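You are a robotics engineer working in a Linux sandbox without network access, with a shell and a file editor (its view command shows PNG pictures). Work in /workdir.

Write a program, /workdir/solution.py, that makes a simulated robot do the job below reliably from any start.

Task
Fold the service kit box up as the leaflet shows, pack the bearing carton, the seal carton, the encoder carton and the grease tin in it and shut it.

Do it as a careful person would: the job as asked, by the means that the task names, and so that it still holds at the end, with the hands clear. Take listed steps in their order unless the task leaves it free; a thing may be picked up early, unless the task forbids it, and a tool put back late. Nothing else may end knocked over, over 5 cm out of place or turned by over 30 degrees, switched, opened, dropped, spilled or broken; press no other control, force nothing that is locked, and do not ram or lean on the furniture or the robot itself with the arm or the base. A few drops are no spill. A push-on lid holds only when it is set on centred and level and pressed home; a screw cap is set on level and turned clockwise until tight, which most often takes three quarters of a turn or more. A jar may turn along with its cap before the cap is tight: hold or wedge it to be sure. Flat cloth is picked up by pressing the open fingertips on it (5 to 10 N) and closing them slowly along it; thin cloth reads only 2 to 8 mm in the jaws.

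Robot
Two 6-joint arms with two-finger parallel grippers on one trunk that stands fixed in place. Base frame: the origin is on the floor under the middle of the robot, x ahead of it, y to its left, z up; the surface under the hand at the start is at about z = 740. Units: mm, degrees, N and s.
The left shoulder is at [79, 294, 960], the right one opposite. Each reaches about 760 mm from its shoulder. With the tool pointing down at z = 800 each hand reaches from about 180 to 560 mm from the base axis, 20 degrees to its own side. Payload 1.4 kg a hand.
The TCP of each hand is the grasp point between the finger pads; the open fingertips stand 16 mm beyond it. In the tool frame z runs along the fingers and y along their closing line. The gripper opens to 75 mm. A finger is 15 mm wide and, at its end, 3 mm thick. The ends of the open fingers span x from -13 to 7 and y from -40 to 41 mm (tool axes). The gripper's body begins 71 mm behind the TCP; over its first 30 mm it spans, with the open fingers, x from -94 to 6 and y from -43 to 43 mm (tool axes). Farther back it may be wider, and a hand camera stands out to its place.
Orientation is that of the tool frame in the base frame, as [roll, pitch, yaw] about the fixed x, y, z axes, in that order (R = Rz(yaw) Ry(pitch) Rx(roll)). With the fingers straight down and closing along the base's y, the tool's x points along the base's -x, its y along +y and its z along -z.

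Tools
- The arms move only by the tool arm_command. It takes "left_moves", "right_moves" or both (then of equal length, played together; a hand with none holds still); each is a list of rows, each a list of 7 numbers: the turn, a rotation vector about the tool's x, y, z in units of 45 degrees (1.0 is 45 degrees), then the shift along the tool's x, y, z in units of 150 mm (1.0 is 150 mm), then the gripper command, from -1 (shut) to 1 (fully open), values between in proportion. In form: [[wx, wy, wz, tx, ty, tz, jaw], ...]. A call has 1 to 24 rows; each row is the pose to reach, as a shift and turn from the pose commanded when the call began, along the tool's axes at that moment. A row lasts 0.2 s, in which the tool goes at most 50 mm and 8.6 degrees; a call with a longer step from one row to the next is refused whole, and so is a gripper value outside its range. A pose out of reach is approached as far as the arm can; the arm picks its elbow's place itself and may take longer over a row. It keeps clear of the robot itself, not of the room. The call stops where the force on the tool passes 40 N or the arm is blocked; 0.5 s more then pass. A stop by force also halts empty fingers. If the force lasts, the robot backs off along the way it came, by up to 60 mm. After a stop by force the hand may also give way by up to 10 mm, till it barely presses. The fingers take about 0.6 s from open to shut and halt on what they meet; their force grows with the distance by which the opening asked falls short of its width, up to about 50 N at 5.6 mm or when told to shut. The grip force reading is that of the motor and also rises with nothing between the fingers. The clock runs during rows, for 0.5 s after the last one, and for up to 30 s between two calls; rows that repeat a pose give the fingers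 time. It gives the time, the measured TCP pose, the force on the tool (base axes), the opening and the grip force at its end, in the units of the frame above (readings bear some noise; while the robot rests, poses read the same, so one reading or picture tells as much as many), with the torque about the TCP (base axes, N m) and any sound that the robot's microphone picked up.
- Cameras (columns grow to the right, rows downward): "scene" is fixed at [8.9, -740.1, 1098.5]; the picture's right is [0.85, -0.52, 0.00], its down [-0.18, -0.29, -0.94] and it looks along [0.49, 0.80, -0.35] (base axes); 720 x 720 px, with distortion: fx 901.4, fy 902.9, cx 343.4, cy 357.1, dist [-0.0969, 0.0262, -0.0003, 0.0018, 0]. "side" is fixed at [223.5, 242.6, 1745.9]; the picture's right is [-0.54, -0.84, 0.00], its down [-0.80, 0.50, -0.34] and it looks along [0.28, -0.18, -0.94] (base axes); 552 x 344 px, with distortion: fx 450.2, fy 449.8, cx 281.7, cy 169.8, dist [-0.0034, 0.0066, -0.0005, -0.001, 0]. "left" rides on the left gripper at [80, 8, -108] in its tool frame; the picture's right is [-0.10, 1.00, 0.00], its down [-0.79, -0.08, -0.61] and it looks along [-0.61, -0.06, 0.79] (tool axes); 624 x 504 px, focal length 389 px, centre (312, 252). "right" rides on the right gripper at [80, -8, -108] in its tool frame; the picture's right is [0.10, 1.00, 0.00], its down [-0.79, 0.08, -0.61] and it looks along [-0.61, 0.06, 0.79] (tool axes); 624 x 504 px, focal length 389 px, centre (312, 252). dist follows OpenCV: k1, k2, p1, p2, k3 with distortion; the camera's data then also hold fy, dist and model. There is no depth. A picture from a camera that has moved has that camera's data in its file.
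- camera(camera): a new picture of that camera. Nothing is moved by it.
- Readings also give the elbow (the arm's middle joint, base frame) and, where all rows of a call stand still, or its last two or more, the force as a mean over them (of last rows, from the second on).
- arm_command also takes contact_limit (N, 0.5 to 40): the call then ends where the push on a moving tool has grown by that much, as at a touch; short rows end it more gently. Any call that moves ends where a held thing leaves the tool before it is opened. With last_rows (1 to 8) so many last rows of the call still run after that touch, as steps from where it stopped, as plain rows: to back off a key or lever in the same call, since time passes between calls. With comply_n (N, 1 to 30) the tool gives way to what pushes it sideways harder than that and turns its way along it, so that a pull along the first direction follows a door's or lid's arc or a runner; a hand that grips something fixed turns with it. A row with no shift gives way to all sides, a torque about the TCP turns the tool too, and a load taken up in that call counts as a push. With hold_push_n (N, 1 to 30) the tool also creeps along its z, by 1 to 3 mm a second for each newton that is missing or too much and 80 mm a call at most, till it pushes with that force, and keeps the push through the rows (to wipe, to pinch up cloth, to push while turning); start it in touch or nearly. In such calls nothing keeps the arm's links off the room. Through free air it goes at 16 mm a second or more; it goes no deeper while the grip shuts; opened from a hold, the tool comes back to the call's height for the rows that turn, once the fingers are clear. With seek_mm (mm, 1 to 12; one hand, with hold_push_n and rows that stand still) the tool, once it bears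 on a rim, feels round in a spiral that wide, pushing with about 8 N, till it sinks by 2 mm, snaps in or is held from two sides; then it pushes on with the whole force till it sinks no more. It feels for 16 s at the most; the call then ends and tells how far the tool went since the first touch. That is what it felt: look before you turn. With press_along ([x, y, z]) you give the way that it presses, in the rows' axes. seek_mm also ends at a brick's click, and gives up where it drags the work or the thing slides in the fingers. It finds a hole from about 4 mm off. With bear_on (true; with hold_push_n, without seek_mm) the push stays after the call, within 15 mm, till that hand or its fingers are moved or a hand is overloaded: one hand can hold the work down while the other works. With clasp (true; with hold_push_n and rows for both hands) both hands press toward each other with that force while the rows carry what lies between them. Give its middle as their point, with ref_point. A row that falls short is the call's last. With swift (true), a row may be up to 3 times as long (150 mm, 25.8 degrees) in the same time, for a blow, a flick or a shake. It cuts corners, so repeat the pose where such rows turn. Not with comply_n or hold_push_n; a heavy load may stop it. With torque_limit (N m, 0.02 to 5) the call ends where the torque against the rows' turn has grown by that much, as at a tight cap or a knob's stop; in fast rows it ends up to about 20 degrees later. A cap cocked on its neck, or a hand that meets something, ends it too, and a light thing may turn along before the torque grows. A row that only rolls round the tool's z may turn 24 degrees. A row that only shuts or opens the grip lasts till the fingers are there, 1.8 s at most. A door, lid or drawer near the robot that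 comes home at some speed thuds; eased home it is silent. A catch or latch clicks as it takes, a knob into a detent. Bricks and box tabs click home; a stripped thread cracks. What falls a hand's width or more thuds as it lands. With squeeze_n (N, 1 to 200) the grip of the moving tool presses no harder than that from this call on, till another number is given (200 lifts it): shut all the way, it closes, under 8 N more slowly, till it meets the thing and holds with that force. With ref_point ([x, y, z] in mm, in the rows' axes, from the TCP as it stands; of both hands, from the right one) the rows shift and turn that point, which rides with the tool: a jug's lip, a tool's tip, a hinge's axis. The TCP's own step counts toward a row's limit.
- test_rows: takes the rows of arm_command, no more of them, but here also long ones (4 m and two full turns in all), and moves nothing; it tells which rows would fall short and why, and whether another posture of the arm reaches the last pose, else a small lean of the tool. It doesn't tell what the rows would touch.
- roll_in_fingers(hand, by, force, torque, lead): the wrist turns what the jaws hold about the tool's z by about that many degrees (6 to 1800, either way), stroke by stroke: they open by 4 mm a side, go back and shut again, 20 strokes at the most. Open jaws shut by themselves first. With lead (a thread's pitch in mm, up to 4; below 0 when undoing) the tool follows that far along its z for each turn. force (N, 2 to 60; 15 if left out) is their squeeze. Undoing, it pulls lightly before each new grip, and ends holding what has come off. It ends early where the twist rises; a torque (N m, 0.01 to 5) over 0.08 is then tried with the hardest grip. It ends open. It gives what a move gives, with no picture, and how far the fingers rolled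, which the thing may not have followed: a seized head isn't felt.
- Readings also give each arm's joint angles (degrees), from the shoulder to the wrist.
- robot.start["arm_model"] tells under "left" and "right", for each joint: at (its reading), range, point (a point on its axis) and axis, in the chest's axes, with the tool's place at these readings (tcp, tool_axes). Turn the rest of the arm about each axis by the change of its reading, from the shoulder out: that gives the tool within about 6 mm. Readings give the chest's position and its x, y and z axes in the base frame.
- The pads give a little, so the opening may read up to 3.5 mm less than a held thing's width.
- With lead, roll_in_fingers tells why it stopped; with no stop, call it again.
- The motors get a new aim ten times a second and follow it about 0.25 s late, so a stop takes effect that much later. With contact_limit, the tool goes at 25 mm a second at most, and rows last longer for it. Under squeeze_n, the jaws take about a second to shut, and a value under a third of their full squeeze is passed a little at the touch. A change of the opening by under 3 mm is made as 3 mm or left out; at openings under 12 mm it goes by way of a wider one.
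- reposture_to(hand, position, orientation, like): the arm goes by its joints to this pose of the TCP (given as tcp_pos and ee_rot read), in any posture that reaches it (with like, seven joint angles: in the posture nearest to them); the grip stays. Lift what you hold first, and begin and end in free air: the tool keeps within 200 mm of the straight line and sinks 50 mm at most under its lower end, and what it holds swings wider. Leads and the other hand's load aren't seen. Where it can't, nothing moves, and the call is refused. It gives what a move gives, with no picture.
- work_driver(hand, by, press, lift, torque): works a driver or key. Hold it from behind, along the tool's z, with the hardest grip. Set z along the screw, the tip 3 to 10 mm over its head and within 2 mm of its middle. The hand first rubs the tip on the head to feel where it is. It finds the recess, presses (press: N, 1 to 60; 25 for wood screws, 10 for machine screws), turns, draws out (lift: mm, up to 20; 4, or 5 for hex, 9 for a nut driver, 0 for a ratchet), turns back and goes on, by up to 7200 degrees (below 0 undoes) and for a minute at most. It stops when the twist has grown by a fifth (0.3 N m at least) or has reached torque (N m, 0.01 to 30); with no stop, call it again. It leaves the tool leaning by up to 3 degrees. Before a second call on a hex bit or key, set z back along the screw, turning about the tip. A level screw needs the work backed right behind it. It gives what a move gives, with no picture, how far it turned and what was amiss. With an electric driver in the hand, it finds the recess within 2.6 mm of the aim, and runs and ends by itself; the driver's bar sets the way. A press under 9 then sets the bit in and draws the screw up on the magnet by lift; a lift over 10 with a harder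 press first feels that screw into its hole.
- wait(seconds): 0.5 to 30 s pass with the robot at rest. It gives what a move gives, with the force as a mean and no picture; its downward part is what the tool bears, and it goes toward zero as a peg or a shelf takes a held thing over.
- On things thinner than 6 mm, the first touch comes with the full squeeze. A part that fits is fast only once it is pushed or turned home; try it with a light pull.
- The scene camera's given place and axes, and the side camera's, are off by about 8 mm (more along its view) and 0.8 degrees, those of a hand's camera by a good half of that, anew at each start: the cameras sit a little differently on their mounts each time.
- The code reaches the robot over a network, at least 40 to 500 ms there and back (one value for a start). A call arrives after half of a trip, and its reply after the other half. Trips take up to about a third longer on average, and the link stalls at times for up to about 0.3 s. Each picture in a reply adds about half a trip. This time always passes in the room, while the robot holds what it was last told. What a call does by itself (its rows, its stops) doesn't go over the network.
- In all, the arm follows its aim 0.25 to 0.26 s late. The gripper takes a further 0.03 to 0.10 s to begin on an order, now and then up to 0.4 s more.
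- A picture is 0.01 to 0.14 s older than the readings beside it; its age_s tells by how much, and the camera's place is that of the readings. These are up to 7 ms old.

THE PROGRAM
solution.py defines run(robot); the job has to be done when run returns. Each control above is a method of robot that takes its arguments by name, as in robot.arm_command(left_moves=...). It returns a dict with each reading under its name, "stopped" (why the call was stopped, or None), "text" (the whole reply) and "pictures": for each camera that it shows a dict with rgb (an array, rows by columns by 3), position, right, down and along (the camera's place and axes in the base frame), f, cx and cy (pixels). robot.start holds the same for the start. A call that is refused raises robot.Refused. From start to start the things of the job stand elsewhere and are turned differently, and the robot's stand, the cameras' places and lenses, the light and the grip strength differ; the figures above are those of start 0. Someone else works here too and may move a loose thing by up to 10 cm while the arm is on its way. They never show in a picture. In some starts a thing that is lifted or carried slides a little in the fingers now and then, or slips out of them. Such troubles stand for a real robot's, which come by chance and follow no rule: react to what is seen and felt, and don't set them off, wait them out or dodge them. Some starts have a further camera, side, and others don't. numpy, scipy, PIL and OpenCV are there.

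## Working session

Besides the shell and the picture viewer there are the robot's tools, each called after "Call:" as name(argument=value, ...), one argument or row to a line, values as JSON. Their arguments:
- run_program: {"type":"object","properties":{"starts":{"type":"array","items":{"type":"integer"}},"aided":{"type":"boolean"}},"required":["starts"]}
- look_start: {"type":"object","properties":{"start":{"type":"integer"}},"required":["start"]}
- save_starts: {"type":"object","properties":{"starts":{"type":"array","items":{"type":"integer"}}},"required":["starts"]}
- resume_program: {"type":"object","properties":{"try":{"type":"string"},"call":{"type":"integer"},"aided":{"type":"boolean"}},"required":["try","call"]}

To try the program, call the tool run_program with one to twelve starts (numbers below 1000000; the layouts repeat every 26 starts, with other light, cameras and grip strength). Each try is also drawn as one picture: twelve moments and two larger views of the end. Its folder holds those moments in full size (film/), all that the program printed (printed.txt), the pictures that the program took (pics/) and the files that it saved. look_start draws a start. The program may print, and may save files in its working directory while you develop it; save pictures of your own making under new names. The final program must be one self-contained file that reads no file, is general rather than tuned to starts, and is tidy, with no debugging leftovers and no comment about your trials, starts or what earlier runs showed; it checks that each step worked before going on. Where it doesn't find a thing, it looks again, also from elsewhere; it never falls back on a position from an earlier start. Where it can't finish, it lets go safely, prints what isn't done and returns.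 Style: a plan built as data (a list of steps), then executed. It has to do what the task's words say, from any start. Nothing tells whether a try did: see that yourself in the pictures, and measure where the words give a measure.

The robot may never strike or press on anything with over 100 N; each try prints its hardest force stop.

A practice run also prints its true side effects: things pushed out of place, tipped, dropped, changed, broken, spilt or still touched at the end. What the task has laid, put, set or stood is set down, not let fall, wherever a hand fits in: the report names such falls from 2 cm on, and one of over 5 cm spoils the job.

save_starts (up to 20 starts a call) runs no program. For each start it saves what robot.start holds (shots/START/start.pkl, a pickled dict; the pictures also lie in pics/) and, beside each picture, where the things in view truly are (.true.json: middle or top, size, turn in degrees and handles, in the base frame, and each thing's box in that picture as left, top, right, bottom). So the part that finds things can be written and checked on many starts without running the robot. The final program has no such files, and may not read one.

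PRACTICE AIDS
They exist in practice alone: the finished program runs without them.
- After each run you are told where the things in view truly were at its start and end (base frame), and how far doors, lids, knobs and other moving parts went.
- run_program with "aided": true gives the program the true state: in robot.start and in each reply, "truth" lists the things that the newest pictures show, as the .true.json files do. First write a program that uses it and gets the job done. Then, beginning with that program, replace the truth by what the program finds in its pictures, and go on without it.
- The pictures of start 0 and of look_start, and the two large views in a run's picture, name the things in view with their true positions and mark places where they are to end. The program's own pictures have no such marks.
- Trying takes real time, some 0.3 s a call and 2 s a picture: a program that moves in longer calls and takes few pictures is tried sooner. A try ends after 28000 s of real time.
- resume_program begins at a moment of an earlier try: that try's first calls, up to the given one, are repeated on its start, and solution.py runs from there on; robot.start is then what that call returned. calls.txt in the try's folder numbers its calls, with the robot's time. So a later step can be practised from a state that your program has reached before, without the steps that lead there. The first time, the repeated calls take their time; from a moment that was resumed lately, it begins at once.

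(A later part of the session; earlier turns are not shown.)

```bash
cd /workdir; ls; ls dev tmp; wc -l dev/*.py; cat dev/mk.sh
```

```text
dev
pics
runs
shots
solution.py
start0
tmp
dev:
cal1.py
cal2.py
cal3.py
coll.py
core0.py
dbg.py
exp0.py
fake.py
kin0.py
mk.sh
mk0.sh
old_shape.py
p1_math.py
p1b_shape.py
p2_robot.py
p3_box.py
p4_see.py
p5_belief.py
p6_plan.py
p7_job.py
p7b_twist.py
p7c_hem.py
sheet.py
tr.sh
util.py
vis.py
x1.py
x2.py
x3.py

tmp:
022_start17.pkl
022_start43.pkl
a.png
all0.png
all1.png
belief_17.pkl
belief_43.pkl
body.txt
c2.py
c3.py
c4.py
ck_102.pkl
ck_116.pkl
ck_118.pkl
ck_152.pkl
ck_166.pkl
ck_25.pkl
ck_38.pkl
ck_62.pkl
ck_75.pkl
ck_76.pkl
ck_89.pkl
d.py
e.py
lay.png
lay.py
leaf19.png
leaf21.png
log.pkl
rect.png
s.png
snap_1.pkl
snap_10.pkl
snap_101.pkl
snap_107.pkl
snap_109.pkl
snap_115.pkl
snap_117.pkl
snap_119.pkl
snap_122.pkl
snap_124.pkl
snap_127.pkl
snap_129.pkl
snap_132.pkl
snap_134.pkl
snap_139.pkl
snap_142.pkl
snap_144.pkl
snap_149.pkl
snap_15.pkl
snap_151.pkl
snap_153.pkl
snap_154.pkl
snap_163.pkl
snap_165.pkl
snap_167.pkl
snap_20.pkl
snap_28.pkl
snap_38.pkl
snap_42.pkl
snap_47.pkl
snap_5.pkl
snap_52.pkl
snap_57.pkl
snap_65.pkl
snap_67.pkl
snap_75.pkl
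snap_76.pkl
snap_80.pkl
snap_88.pkl
snap_93.pkl
trace.txt
   15 dev/cal1.py
   38 dev/cal2.py
   11 dev/cal3.py
   20 dev/coll.py
   66 dev/core0.py
   33 dev/dbg.py
   55 dev/exp0.py
   25 dev/fake.py
   21 dev/kin0.py
   36 dev/old_shape.py
  127 dev/p1_math.py
   41 dev/p1b_shape.py
  180 dev/p2_robot.py
   87 dev/p3_box.py
  153 dev/p4_see.py
  136 dev/p5_belief.py
  125 dev/p6_plan.py
  250 dev/p7_job.py
   51 dev/p7b_twist.py
  116 dev/p7c_hem.py
   16 dev/sheet.py
   26 dev/util.py
   20 dev/vis.py
   46 dev/x1.py
  124 dev/x2.py
   30 dev/x3.py
 1848 total
cd /workdir; (cat dev/p1_math.py dev/p1b_shape.py dev/p2_robot.py dev/p3_box.py dev/p4_see.py dev/p5_belief.py dev/p6_plan.py dev/p7*.py dev/dbg.py dev/x3.py; echo; echo "def work(job):"; sed 's/^/    /'; cat <<G
def run(robot):
    spy=Spy(robot); job=Aided(spy)
    try: work(job)
    except Trouble as e: spy.say('TROUBLE',e); job.look('scene')
    finally: spy.dump()
G
) > solution.py
```

```bash
cd /workdir; cat dev/p1_math.py dev/p1b_shape.py dev/p2_robot.py
```

```text
import math
import re
from dataclasses import dataclass, field, fields, replace
from itertools import product

import cv2
import numpy as np
from scipy.spatial.transform import Rotation

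EX, EY, EZ = np.eye(3)
HANDS = ("left", "right")


# ---------------------------------------------------------------- geometry

def vec(*values):
    return np.array(values, float)


def unit(v):
    return np.asarray(v, float) / np.linalg.norm(v)


def sind(a):
    return np.sin(np.radians(a))


def cosd(a):
    return np.cos(np.radians(a))


def rot(axis, degrees):
    """Rotation matrix about a unit axis; an array of angles gives a stack."""
    x, y, z = axis
    k = np.array([[0, -z, y], [z, 0, -x], [-y, x, 0.0]])
    a = np.radians(degrees)[..., None, None]
    return np.eye(3) + np.sin(a) * k + (1 - np.cos(a)) * (k @ k)


def turn_of(matrix):
    return np.degrees(Rotation.from_matrix(matrix).as_rotvec())


def turned_by(turn):
    return Rotation.from_rotvec(np.radians(turn)).as_matrix()


def wrap(degrees):
    return (degrees + 180.0) % 360.0 - 180.0


def heading(v):
    return math.degrees(math.atan2(v[1], v[0]))


def apply(matrices, vectors):
    return np.einsum("...ij,...j->...i", matrices, vectors)


def tool_axes(facing, lean=0.0, roll=0.0):
    """Fingers down with the camera side toward the heading `facing`. The hand's body
    then leans toward the camera side by `lean`, and to the left of it by `roll`."""
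    return rot(EZ, facing) @ rot(EX, -roll) @ rot(EY, lean) @ np.diag([1.0, -1.0, -1.0])


# -------------------------------------------------------------- kinematics

ARM_BASE = {"left": vec(60, 300, 960), "right": vec(60, -300, 960)}
SHOULDER_OFFSET, UPPER_ARM, WRIST_LINK = 20.0, 264.0, 74.0
FOREARM = vec(245, 0, 60)
WRIST_IN_TOOL = vec(-44, 0, -166.3)
TOOL_AT_REST = np.diag([-1.0, 1.0, -1.0])
JOINT_LOW = vec(-145, -88, 24, -88, -88, -118)
JOINT_HIGH = vec(145, 118, 175, 88, 88, 118)
JOINT_STIFFNESS = vec(80, 80, 80, 20, 10, 10)  # N m / rad


def chain(hand, q):
    """Places and axes of the six joints, and the pose of the TCP."""
    q = np.asarray(q, float)
    r1 = rot(EZ, q[..., 0])
    r2 = r1 @ rot(EY, q[..., 1])
    r3 = r2 @ rot(EY, q[..., 2] - 90)
    r4 = r3 @ rot(EY, q[..., 3] - 90)
    r5 = r4 @ rot(EX, -q[..., 4])
    axes = r5 @ rot(EZ, -q[..., 5]) @ TOOL_AT_REST
    shoulder = ARM_BASE[hand] + SHOULDER_OFFSET * r1[..., 0]
    elbow = shoulder + UPPER_ARM * r2[..., 2]
    knuckle = elbow + r3 @ FOREARM
    wrist = knuckle - WRIST_LINK * r4[..., 2]
    places = np.stack([ARM_BASE[hand] + 0 * wrist, shoulder, elbow, knuckle, wrist, wrist], -2)
    pitch = r1[..., 1]
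    spins = np.stack([r1[..., 2], pitch, pitch, pitch, -r4[..., 0], -r5[..., 2]], -2)
    return places, spins, wrist - axes @ WRIST_IN_TOOL, axes


def forward(hand, q):
    return chain(hand, q)[2:]


def inverse(hand, tcp, axes):
    """Joint angles for a pose. Beyond reach the elbow angle runs on below its range."""
    w = tcp + axes @ WRIST_IN_TOOL - ARM_BASE[hand]
    q1 = np.degrees(np.arctan2(w[..., 1], w[..., 0]))
    m = rot(EZ, -q1) @ axes @ TOOL_AT_REST
    q5 = np.degrees(np.arcsin(np.clip(m[..., 1, 2], -1, 1)))
    pitch = np.degrees(np.arctan2(m[..., 0, 2], m[..., 2, 2]))
    q6 = np.degrees(np.arctan2(-m[..., 1, 0], m[..., 1, 1]))
    out = np.hypot(w[..., 0], w[..., 1]) - SHOULDER_OFFSET + WRIST_LINK * sind(pitch)
    up = w[..., 2] + WRIST_LINK * cosd(pitch)
    fore, span = np.linalg.norm(FOREARM), np.hypot(out, up)
    cos_bend = (span ** 2 - UPPER_ARM ** 2 - fore ** 2) / (2 * UPPER_ARM * fore)
    bend = np.degrees(np.arccos(np.clip(cos_bend, -1, 1)))
    q2 = np.degrees(np.arctan2(out, up) - np.arctan2(fore * sind(bend), UPPER_ARM + fore * cosd(bend)))
    q3 = bend + heading(FOREARM[::2])
    q4 = wrap(pitch + 180 - q2 - q3)
    return np.stack([q1, q2, q3 - np.maximum(span - UPPER_ARM - fore, 0) / 3, q4, q5, q6], -1)


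def joint_room(q):
    """Degrees left to the nearest end of a joint's range."""
    return np.minimum(q - JOINT_LOW, JOINT_HIGH - q).min(-1)


def joint_torques(hand, q, point, force, moment):
    places, spins = chain(hand, q)[:2]
    return apply(np.cross(spins, point[..., None, :] - places), force) / 1000 + apply(spins, moment)


# ------------------------------------------------------ the robot's shape
# The arm is a string of balls. Finger and hand balls are given as x, (y,) z, radius in the tool frame.

TIP_BALLS = np.array([(1, 13, 2), (3, 3, 3), (-12, 4, 3), (2, -8, 4), (-22, -6, 4)], float)
FINGER_BALLS = np.array([(1, -19, 5), (-1, -31, 7), (-4, -46, 10), (-36, -18, 5), (-52, -30, 6),
                         (-70, -42, 7), (-87, -48, 8), (-22, -30, 7), (-30, -46, 10), (-55, -48, 9)], float)
HAND_BALLS = np.array([(x, y, -78, 14) for x in (-80, -56, -32, -8) for y in (-30, 0, 30)]
                      + [(-44, 0, z, 32) for z in (-112, -140, -168)]
                      + [(15, 0, -128, 10), (48, 0, -128, 10), (84, 0, -124, 22)], float)
JAW_BALLS = np.array([(x, s, z, r) for group in (TIP_BALLS, FINGER_BALLS) for x, z, r in group for s in (-1, 1)])
RADII = np.r_[JAW_BALLS[:, 3], HAND_BALLS[:, 3], [36] * 3, [30] * 2, [38], [31] * 6, [40] * 2, [35] * 6]
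TIPS, FINGERS, HAND, UPPER = np.s_[:10], np.s_[10:30], np.s_[:51], np.s_[-8:]
BEYOND_TIPS, BEYOND_FINGERS, BELOW_ELBOW = np.s_[10:], np.s_[30:], np.s_[:54]
OUTERMOST = np.r_[2, 3, 14, 15, 22, 23, 30, 32, 33, 35, 36, 38, 39, 41:59]


def balls(hand, q, jaw):
    places, spins, tcp, axes = chain(hand, q)
    shoulder, elbow, knuckle, wrist = (places[..., k, :] for k in (1, 2, 3, 4))
    out = -spins[..., 4, :]
    crank = elbow + rot(EZ, q[..., 0]) @ rot(EY, q[..., 1] + q[..., 2] - 90) @ vec(60, 0, 60)
    tool = np.broadcast_to(np.vstack([JAW_BALLS, HAND_BALLS])[:, :3], q.shape[:-1] + (48, 3)).copy()
    tool[..., :30, 1] *= np.asarray(jaw)[..., None] / 2 + JAW_BALLS[:, 3]
    arm = [wrist + d * out for d in (10, 42, 72)] + [wrist + 60 * out + s * (knuckle - wrist - 60 * out) for s in (0.35, 0.7)]
    arm += [knuckle + s * (crank - knuckle) for s in np.arange(7) / 7] + [crank]
    arm += [elbow + s * (shoulder - elbow) for s in np.arange(7) / 6]
    return np.concatenate([tool @ np.swapaxes(axes, -1, -2) + tcp[..., None, :], np.stack(arm, -2)], -2)


def ball_gaps(a, b, part_a=np.s_[:], part_b=np.s_[:]):
    """The narrowest gap between two strings of balls."""
    a, b = a[..., part_a, :].astype(np.float32), b[..., part_b, :].astype(np.float32)
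    squares = (a * a).sum(-1)[..., None] + (b * b).sum(-1)[..., None, :] - 2 * a @ np.swapaxes(b, -1, -2)
    return (np.sqrt(np.maximum(squares, 0)) - (RADII[part_a, None] + RADII[part_b]).astype(np.float32)).min((-1, -2))


def trunk_gap(points):
    ahead, aside = points[..., BELOW_ELBOW, 0] - 160, np.abs(points[..., BELOW_ELBOW, 2] - 890) - 30
    return (np.hypot(np.maximum(ahead, 0), np.maximum(aside, 0)) - RADII[BELOW_ELBOW]).min(-1)


# ------------------------------------------------------------------ motion

OPEN, TIP = 75.0, 16.0
WORK_MIDDLE = vec(400, 0, 750)


def true_pose(hand, q, error):
    """The TCP's pose, given the errors of the six readings and of the arm's mount."""
    tcp, axes = forward(hand, q + error[:6])
    tilt = turned_by(error[9:12])
    return (tcp - WORK_MIDDLE) @ tilt.T + WORK_MIDDLE + error[6:9], tilt @ axes


class Trouble(Exception):
    """A step did not go as planned."""


@dataclass
class Goal:
    """A point of the tool, where it is to be, and the force it is to exert there."""
    point: np.ndarray
    axes: np.ndarray
    jaw: float
    offset: np.ndarray = field(default_factory=lambda: vec(0, 0, TIP))
    force: np.ndarray = field(default_factory=lambda: np.zeros(3))
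    moment: np.ndarray = field(default_factory=lambda: np.zeros(3))

    @property
    def tcp(self):
        return self.point - apply(self.axes, self.offset)

    @classmethod
    def stack(cls, goals):
        return cls(*(np.array([getattr(g, f.name) for g in goals], float) for f in fields(cls)))

    def slack(self, **changes):
        return replace(self, force=0 * self.force, moment=0 * self.moment, **changes)

    def shifted(self, by, **changes):
        return replace(self, point=self.point + by, **changes)

    def toward(self, other, share):
        mix = lambda a, b: a + (b - a) * share
        offset = mix(self.offset, other.offset)
        axes = self.axes @ turned_by(turn_of(self.axes.T @ other.axes) * share)
        return Goal(mix(self.point, other.point), axes, mix(self.jaw, other.jaw), offset,
                    mix(self.force, other.force), mix(self.moment, other.moment))


class Arm:
    """One arm: what it was last told, what it reads, and how far the readings are off."""

    def __init__(self, name, reply):
        self.name = name
        self.error = np.zeros(12)
        self.read(reply)
        self.commanded = (self.read_tcp, self.read_axes)
        self.jaw = min(self.width, OPEN)
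        self.settle()

    def read(self, reply):
        get = lambda key: np.array(reply[f"{self.name}_{key}"], float)
        self.read_tcp = get("tcp_pos")
        self.read_axes = Rotation.from_euler("xyz", get("ee_rot"), degrees=True).as_matrix()
        self.q = inverse(self.name, self.read_tcp, self.read_axes)
        self.width, self.grip = float(get("grip_width")), float(get("finger_force"))
        self.load = get("ft_force")

    def pose(self):
        return true_pose(self.name, self.q, self.error)

    def at(self, offset=(0, 0, TIP)):
        tcp, axes = self.pose()
        return tcp + axes @ np.asarray(offset, float)

    def settle(self):
        """Take the commanded pose as the start of the next path."""
        tcp, axes = true_pose(self.name, inverse(self.name, *self.commanded), self.error)
        self.goal = Goal(tcp + TIP * axes[:, 2], axes, self.jaw)

    def joints_for(self, goal):
        back = turned_by(-self.error[9:])
        tcp, point = ((p - WORK_MIDDLE - self.error[6:9]) @ back.T + WORK_MIDDLE for p in (goal.tcp, goal.point))
        q = inverse(self.name, tcp, back @ goal.axes)
        torques = joint_torques(self.name, q, point, goal.force, goal.moment)
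        return q - self.error[:6] + np.degrees(torques / JOINT_STIFFNESS)

    def exerted(self, offset=(0, 0, TIP)):
        """Force at a point of the tool that best explains how the arm trails its command."""
        torques = np.radians(inverse(self.name, *self.commanded) - self.q) * JOINT_STIFFNESS
        places, spins, tcp, axes = chain(self.name, self.q)
        levers = np.cross(spins, tcp + axes @ np.asarray(offset, float) - places) / 1000
        trust = vec(1, 1, 1, 4, 4, 4)
        return np.linalg.lstsq(levers * trust[:, None], torques * trust, rcond=None)[0]


class Body:
    """Both arms and the cameras."""

    def __init__(self, robot):
        self.robot = robot
        self.reply = robot.start
        self.arms = {h: Arm(h, robot.start) for h in HANDS}
        self.sounds = []

    def picture(self, camera):
        return self.robot.camera(camera=camera)["pictures"][camera]

    def paced(self, stops, step, turn):
        """Rows through the stops, given as (joint angles, jaw) per hand, none of them too long."""
        rows = {h: [(inverse(h, *self.arms[h].commanded), self.arms[h].jaw)] for h in stops}
        for k in range(max(map(len, stops.values()))):
            legs = {h: (rows[h][-1], s[min(k, len(s) - 1)]) for h, s in stops.items()}
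            count = 1
            for h, ((a, _), (b, _)) in legs.items():
                tcp, axes = forward(h, np.clip(np.linspace(a, b, 21), JOINT_LOW, JOINT_HIGH))
                turns = turn_of(axes[:-1].transpose(0, 2, 1) @ axes[1:])
                count = max(count, math.ceil(20 * np.linalg.norm(np.diff(tcp, axis=0), axis=1).max() / step),
                            math.ceil(20 * np.linalg.norm(turns, axis=1).max() / turn))
            for h, ((a, jaw_a), (b, jaw_b)) in legs.items():
                rows[h] += zip(np.linspace(a, b, count + 1)[1:], np.linspace(jaw_a, jaw_b, count + 1)[1:])
        return {h: r[1:] for h, r in rows.items()}

    def play(self, stops, step=45.0, turn=8.0, carrying=False, **options):
        """Run the hands through their stops together. True if they got to the end."""
        while all(stops.values()):
            rows, moves, last = self.paced(stops, step, turn), {}, {}
            for h, r in rows.items():
                tcp0, axes0 = self.arms[h].commanded
                moves[f"{h}_moves"] = []
                for q, jaw in r[:24]:
                    tcp, axes = forward(h, np.clip(q, JOINT_LOW, JOINT_HIGH))
                    row = [*turn_of(axes0.T @ axes) / 45, *axes0.T @ (tcp - tcp0) / 150,
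                           np.clip(2 * jaw / OPEN - 1, -1, 1)]
                    moves[f"{h}_moves"].append([float(x) for x in row])
                    last[h] = (tcp, axes), jaw
            self.reply = reply = self.robot.arm_command(**moves, **options)
            self.sounds += [line for line in reply["text"].split("\n") if "sound" in line]
            short = [h for h in rows if f"{h} hand out of reach" in reply["text"]]
            for h, arm in self.arms.items():
                arm.read(reply)
                if h in rows:
                    arm.commanded, arm.jaw = last[h]
                    if reply["stopped"] or h in short:
                        arm.commanded = (arm.read_tcp, arm.read_axes)
            slipped = re.search(r"row (\d+).*held thing left", reply["stopped"] or "")
            if short or reply["stopped"] and (carrying or not slipped):
                for h in rows:
                    self.arms[h].settle()
                return False
            done = min(int(slipped[1]), len(r) - 1) if slipped else 24
            stops = {h: r[done:] for h, r in rows.items()}
        return True

    def follow(self, paths, step=30.0, turn=6.0, hold=0, **options):
        """Move the hands through their goals together, on straight lines."""
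        stops = {h: [] for h in paths}
        for k in range(max(map(len, paths.values()))):
            legs = {h: (self.arms[h].goal, p[min(k, len(p) - 1)]) for h, p in paths.items()}
            count = 1
            for h, (a, b) in legs.items():
                (p0, r0), (p1, r1) = (forward(h, self.arms[h].joints_for(g)) for g in (a, b))
                count = max(count, math.ceil(np.linalg.norm(p1 - p0) / step),
                            math.ceil(np.linalg.norm(turn_of(r0.T @ r1)) / turn))
            for h, (a, b) in legs.items():
                goals = [a.toward(b, (i + 1) / count) for i in range(count)]
                stops[h] += [(self.arms[h].joints_for(g), g.jaw) for g in goals]
                self.arms[h].goal = b
        return self.play({h: s + s[-1:] * hold for h, s in stops.items()}, 48.0, 8.4, **options)

    def move(self, hand, *goals, **options):
        return self.follow({hand: goals}, **options)

    def swing(self, targets):
        """Move the hands to goals through free air, joint by joint."""
        for h, goal in targets.items():
            self.arms[h].goal = goal
        return self.play({h: [(self.arms[h].joints_for(g), g.jaw)] for h, g in targets.items()})
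```

```bash
cd /workdir; cat dev/p3_box.py dev/p6_plan.py
```

```text
# ---------------------------------------------------------- the box's shape
# Box frame: origin in the middle of the floor, u across, v toward the lid.

TABLE, CARD = 740.0, 3.0
HALF_U, HALF_V, WALL = 91.5, 81.6, 53.0
EAR_V, ROLL_V, LID_V, FLAP_V, WING_U = 78.2, 141.5, 134.6, 287.4, 87.0


@dataclass
class Panel:
    parent: str
    pivot: np.ndarray
    axis: np.ndarray
    outline: np.ndarray


def make_panels():
    def panel(parent, pivot, axis, outline):
        points = np.array([(*p, 0) for p in outline], float)
        if np.cross(points, np.roll(points, -1, 0))[:, 2].sum() < 0:
            points = points[::-1]
        return Panel(parent, vec(*pivot, 0), np.asarray(axis, float), points)

    def both_halves(half):
        return half + [(-u, v) for u, v in reversed(half)]

    panels = {
        "floor": panel("", (0, 0), EX, both_halves([(HALF_U, -HALF_V), (HALF_U, HALF_V)])),
        "front": panel("floor", (0, -HALF_V), -EX, both_halves([(HALF_U, -HALF_V), (HALF_U, -LID_V)])),
        "top": panel("front", (0, -LID_V), -EX, both_halves([(89, -LID_V), (89, -ROLL_V)])),
        "inner": panel("top", (0, -ROLL_V), -EX, both_halves(
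            [(89, -ROLL_V), (86.5, -192.2), (68, -192.2), (66, -195), (36, -195), (34, -192.2)])),
        "back": panel("floor", (0, HALF_V), EX, both_halves([(HALF_U, HALF_V), (HALF_U, LID_V)])),
        "lid": panel("back", (0, LID_V), EX, both_halves([(WING_U, LID_V), (WING_U, FLAP_V)])),
        "flap": panel("lid", (0, FLAP_V), EX, both_halves([(82, FLAP_V), (70, 331.8)])),
    }
    ear = [(94, EAR_V), (142.6, EAR_V), (142.6, 118.7), (132.6, 139), (94, 139)]
    wing = [(WING_U, 140.5), (102.5, 148), (119, 167.2), (130.8, 192), (130.8, 264.5), (WING_U, 282)]
    for s, mark in ((1, "+"), (-1, "-")):
        side = [(HALF_U, -EAR_V), (HALF_U + WALL, -EAR_V), (HALF_U + WALL, EAR_V), (HALF_U, EAR_V)]
        panels["side" + mark] = panel("floor", (s * HALF_U, 0), -s * EY, [(s * u, v) for u, v in side])
        panels["wing" + mark] = panel("lid", (s * WING_U, 0), -s * EY, [(s * u, v) for u, v in wing])
        for t, end in ((-1, "front"), (1, "back")):
            panels[f"{end} ear{mark}"] = panel("side" + mark, (0, t * EAR_V), t * EX, [(s * u, t * v) for u, v in ear])
    return panels


PANELS = make_panels()


@dataclass
class Box:
    """Where the box lies and how far each crease is folded."""
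    centre: np.ndarray
    yaw: float
    angles: dict = field(default_factory=lambda: dict.fromkeys(PANELS, 0.0))

    @property
    def axes(self):
        return rot(EZ, self.yaw)

    def at(self, u, v, height=0.0):
        """A place given from the floor's upper face."""
        return vec(*self.centre, TABLE + CARD) + self.axes @ vec(u, v, height)

    def folded(self, angles):
        return replace(self, angles={**self.angles, **angles})

    def frames(self):
        out = {"": (self.axes, vec(*self.centre, TABLE + CARD / 2))}
        for name, p in PANELS.items():
            (r, t), own = out[p.parent], rot(p.axis, self.angles[name])
            out[name] = r @ own, t + r @ (p.pivot - own @ p.pivot)
        return out

    def on(self, name, u, v, height=0.0):
        """Where a point of the flat blank has gone with its panel."""
        r, t = self.frames()[name]
        return r @ vec(u, v, height) + t

    def slabs(self):
        """Both faces of each panel, as corner lists."""
        frames = self.frames()
        return {n: np.array([(p.outline + k * CARD / 2 * EZ) @ frames[n][0].T + frames[n][1] for k in (1, -1)])
                for n, p in PANELS.items()}


# ---------------------------------------------------------------- planning

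@dataclass
class Block:
    """Something in the room that the arms keep clear of."""
    centre: np.ndarray
    axes: np.ndarray
    half: np.ndarray

    def gaps(self, points):
        beyond = np.maximum(np.abs((points - self.centre) @ self.axes) - self.half, 0)
        return np.sqrt((beyond * beyond).sum(-1))


def panel_blocks(box, without=()):
    blocks = []
    for name, (r, t) in list(box.frames().items())[1:]:
        low, high = PANELS[name].outline.min(0), PANELS[name].outline.max(0)
        if name not in without:
            blocks.append(Block(r @ (low + high) / 2 + t, r, (high - low + CARD * EZ) / 2))
    return blocks


@dataclass
class Way:
    """One way for a hand to do its part: the poses it passes, and how unwelcome the way is."""
    hand: str
    goals: list
    cost: float = 0.0
    detail: object = None
    balls: np.ndarray = None


def unease(gap, scale=8.0):
    """Small where there is room to spare, and prohibitive where there is none."""
    return np.exp(-np.maximum(gap, 0) / scale) * 3 + (gap < 0) * (10 - gap)


PROHIBITIVE, MOST_GIVE = 10.0, 115.0
REST = {"left": vec(5, 8, 88, 80, 0, 0), "right": vec(-5, 8, 88, 80, 0, 0)}


def other(hand):
    return HANDS[1 - HANDS.index(hand)]


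def self_unease(told):
    return unease(trunk_gap(told) - 6) + unease(ball_gaps(told, told, HAND, UPPER) - 10)


def room_unease(points, blocks, part=BEYOND_TIPS):
    points, radii = points[..., part, :], RADII[part]
    gaps = points[..., 2] - TABLE
    for block in blocks:
        gaps = np.minimum(gaps, block.gaps(points))
    return unease((gaps - radii).min(-1) - 2, 5.0)


def rank(body, ways, blocks, most=400):
    """The ways that are in reach and clear of everything, the best first."""
    ranked = []
    for hand in HANDS:
        own = [w for w in ways if w.hand == hand]
        if not own:
            continue
        goals = Goal.stack([Goal.stack(w.goals) for w in own])
        told, true = body.arms[hand].joints_for(goals), inverse(hand, goals.tcp, goals.axes)
        slack = body.arms[hand].joints_for(goals.slack())
        room = np.minimum(joint_room(told), joint_room(slack)).min(1)
        give = np.linalg.norm(forward(hand, told)[0] - forward(hand, slack)[0], axis=-1).max(1)
        cost = np.array([w.cost for w in own]) + unease(room - 1, 5.0) + unease(MOST_GIVE - give, 10.0)
        keep = np.array([k for k in np.argsort(cost)[:3 * most] if room[k] > 1], int)
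        if len(keep):
            points = [balls(hand, q[keep], goals.jaw[keep]) for q in (told, true)]
            cost = cost[keep] + self_unease(points[0]).max(1) + room_unease(points[1], blocks).max(1)
            ranked += [replace(own[k], cost=c, balls=np.concatenate([p, q]))
                       for k, c, p, q in zip(keep, cost, *points) if c < PROHIBITIVE]
    return sorted(ranked, key=lambda w: w.cost)[:most]


def best_pair(workers, helpers, extra=lambda worker, helper: 0.0):
    """The two ways, one for each hand, that go together best."""
    best, lowest = None, np.inf
    for worker in workers:
        costs = np.array([worker.cost + w.cost + extra(worker, w) if w.hand != worker.hand else np.inf for w in helpers])
        able = np.nonzero(costs < min(lowest, PROHIBITIVE))[0]
        if len(able):
            theirs = np.array([helpers[k].balls for k in able])
            gaps = np.min([ball_gaps(own, theirs, OUTERMOST, OUTERMOST) for own in worker.balls], (0, 2))
            costs = costs[able] + unease(gaps - 10, 12.0)
            if costs.min() < min(lowest, PROHIBITIVE):
                best, lowest = (worker, helpers[able[costs.argmin()]]), costs.min()
    if best is None:
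        raise Trouble("the two hands do not both get there")
    return best


def route(body, hand, end, jaw, blocks):
    """Joint angles to pass on a clear way to `end`, or None."""
    arm, idle = body.arms[hand], body.arms[other(hand)]
    start, chance = inverse(hand, *arm.commanded), np.random.default_rng(0)
    still = balls(idle.name, np.array([idle.q, inverse(idle.name, *idle.commanded)]), vec(idle.jaw, idle.jaw))

    def trouble(q):
        told, true = balls(hand, q, max(jaw, arm.jaw)), balls(hand, q + arm.error[:6], max(jaw, arm.jaw)) + arm.error[6:9]
        crowding = unease(ball_gaps(told[..., None, :, :], still).min(-1) - 8)
        return self_unease(told) + crowding + room_unease(true, blocks, np.s_[:])

    allowed = max(2.0, *trouble(np.array([start, end])) + 0.5)
    raised = lambda q, by: q + by * vec(0, -1, 0.1, 0.9, 0, 0)
    tries = [[(start, end)], [(raised(start, a), raised(end, b)) for a, b in product((6, 12, 20, 30), repeat=2)]]
    for spread in (12, 25, 40):
        tries.append([tuple(raised(q, 18) + chance.normal(0, spread, 6) * (0.7, 0.5, 0.6, 0.8, 0.7, 1) for q in (start, end))
                      for _ in range(40)])
    for vias in tries:
        corners = np.clip([(start, *via, end) for via in vias], JOINT_LOW + 1, JOINT_HIGH - 1)
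        legs = np.linspace(corners[:, :-1], corners[:, 1:], 14, axis=2)
        worst = trouble(legs).max((1, 2))
        length = np.abs(np.diff(corners, axis=1)).max(2).sum(1)
        k = np.argmin(np.where(worst <= allowed, worst + length / 60, np.inf))
        if worst[k] <= allowed:
            return [q for q, before in zip(corners[k, 1:], corners[k]) if np.abs(q - before).max() > 0.1] or [end]
    return None
```

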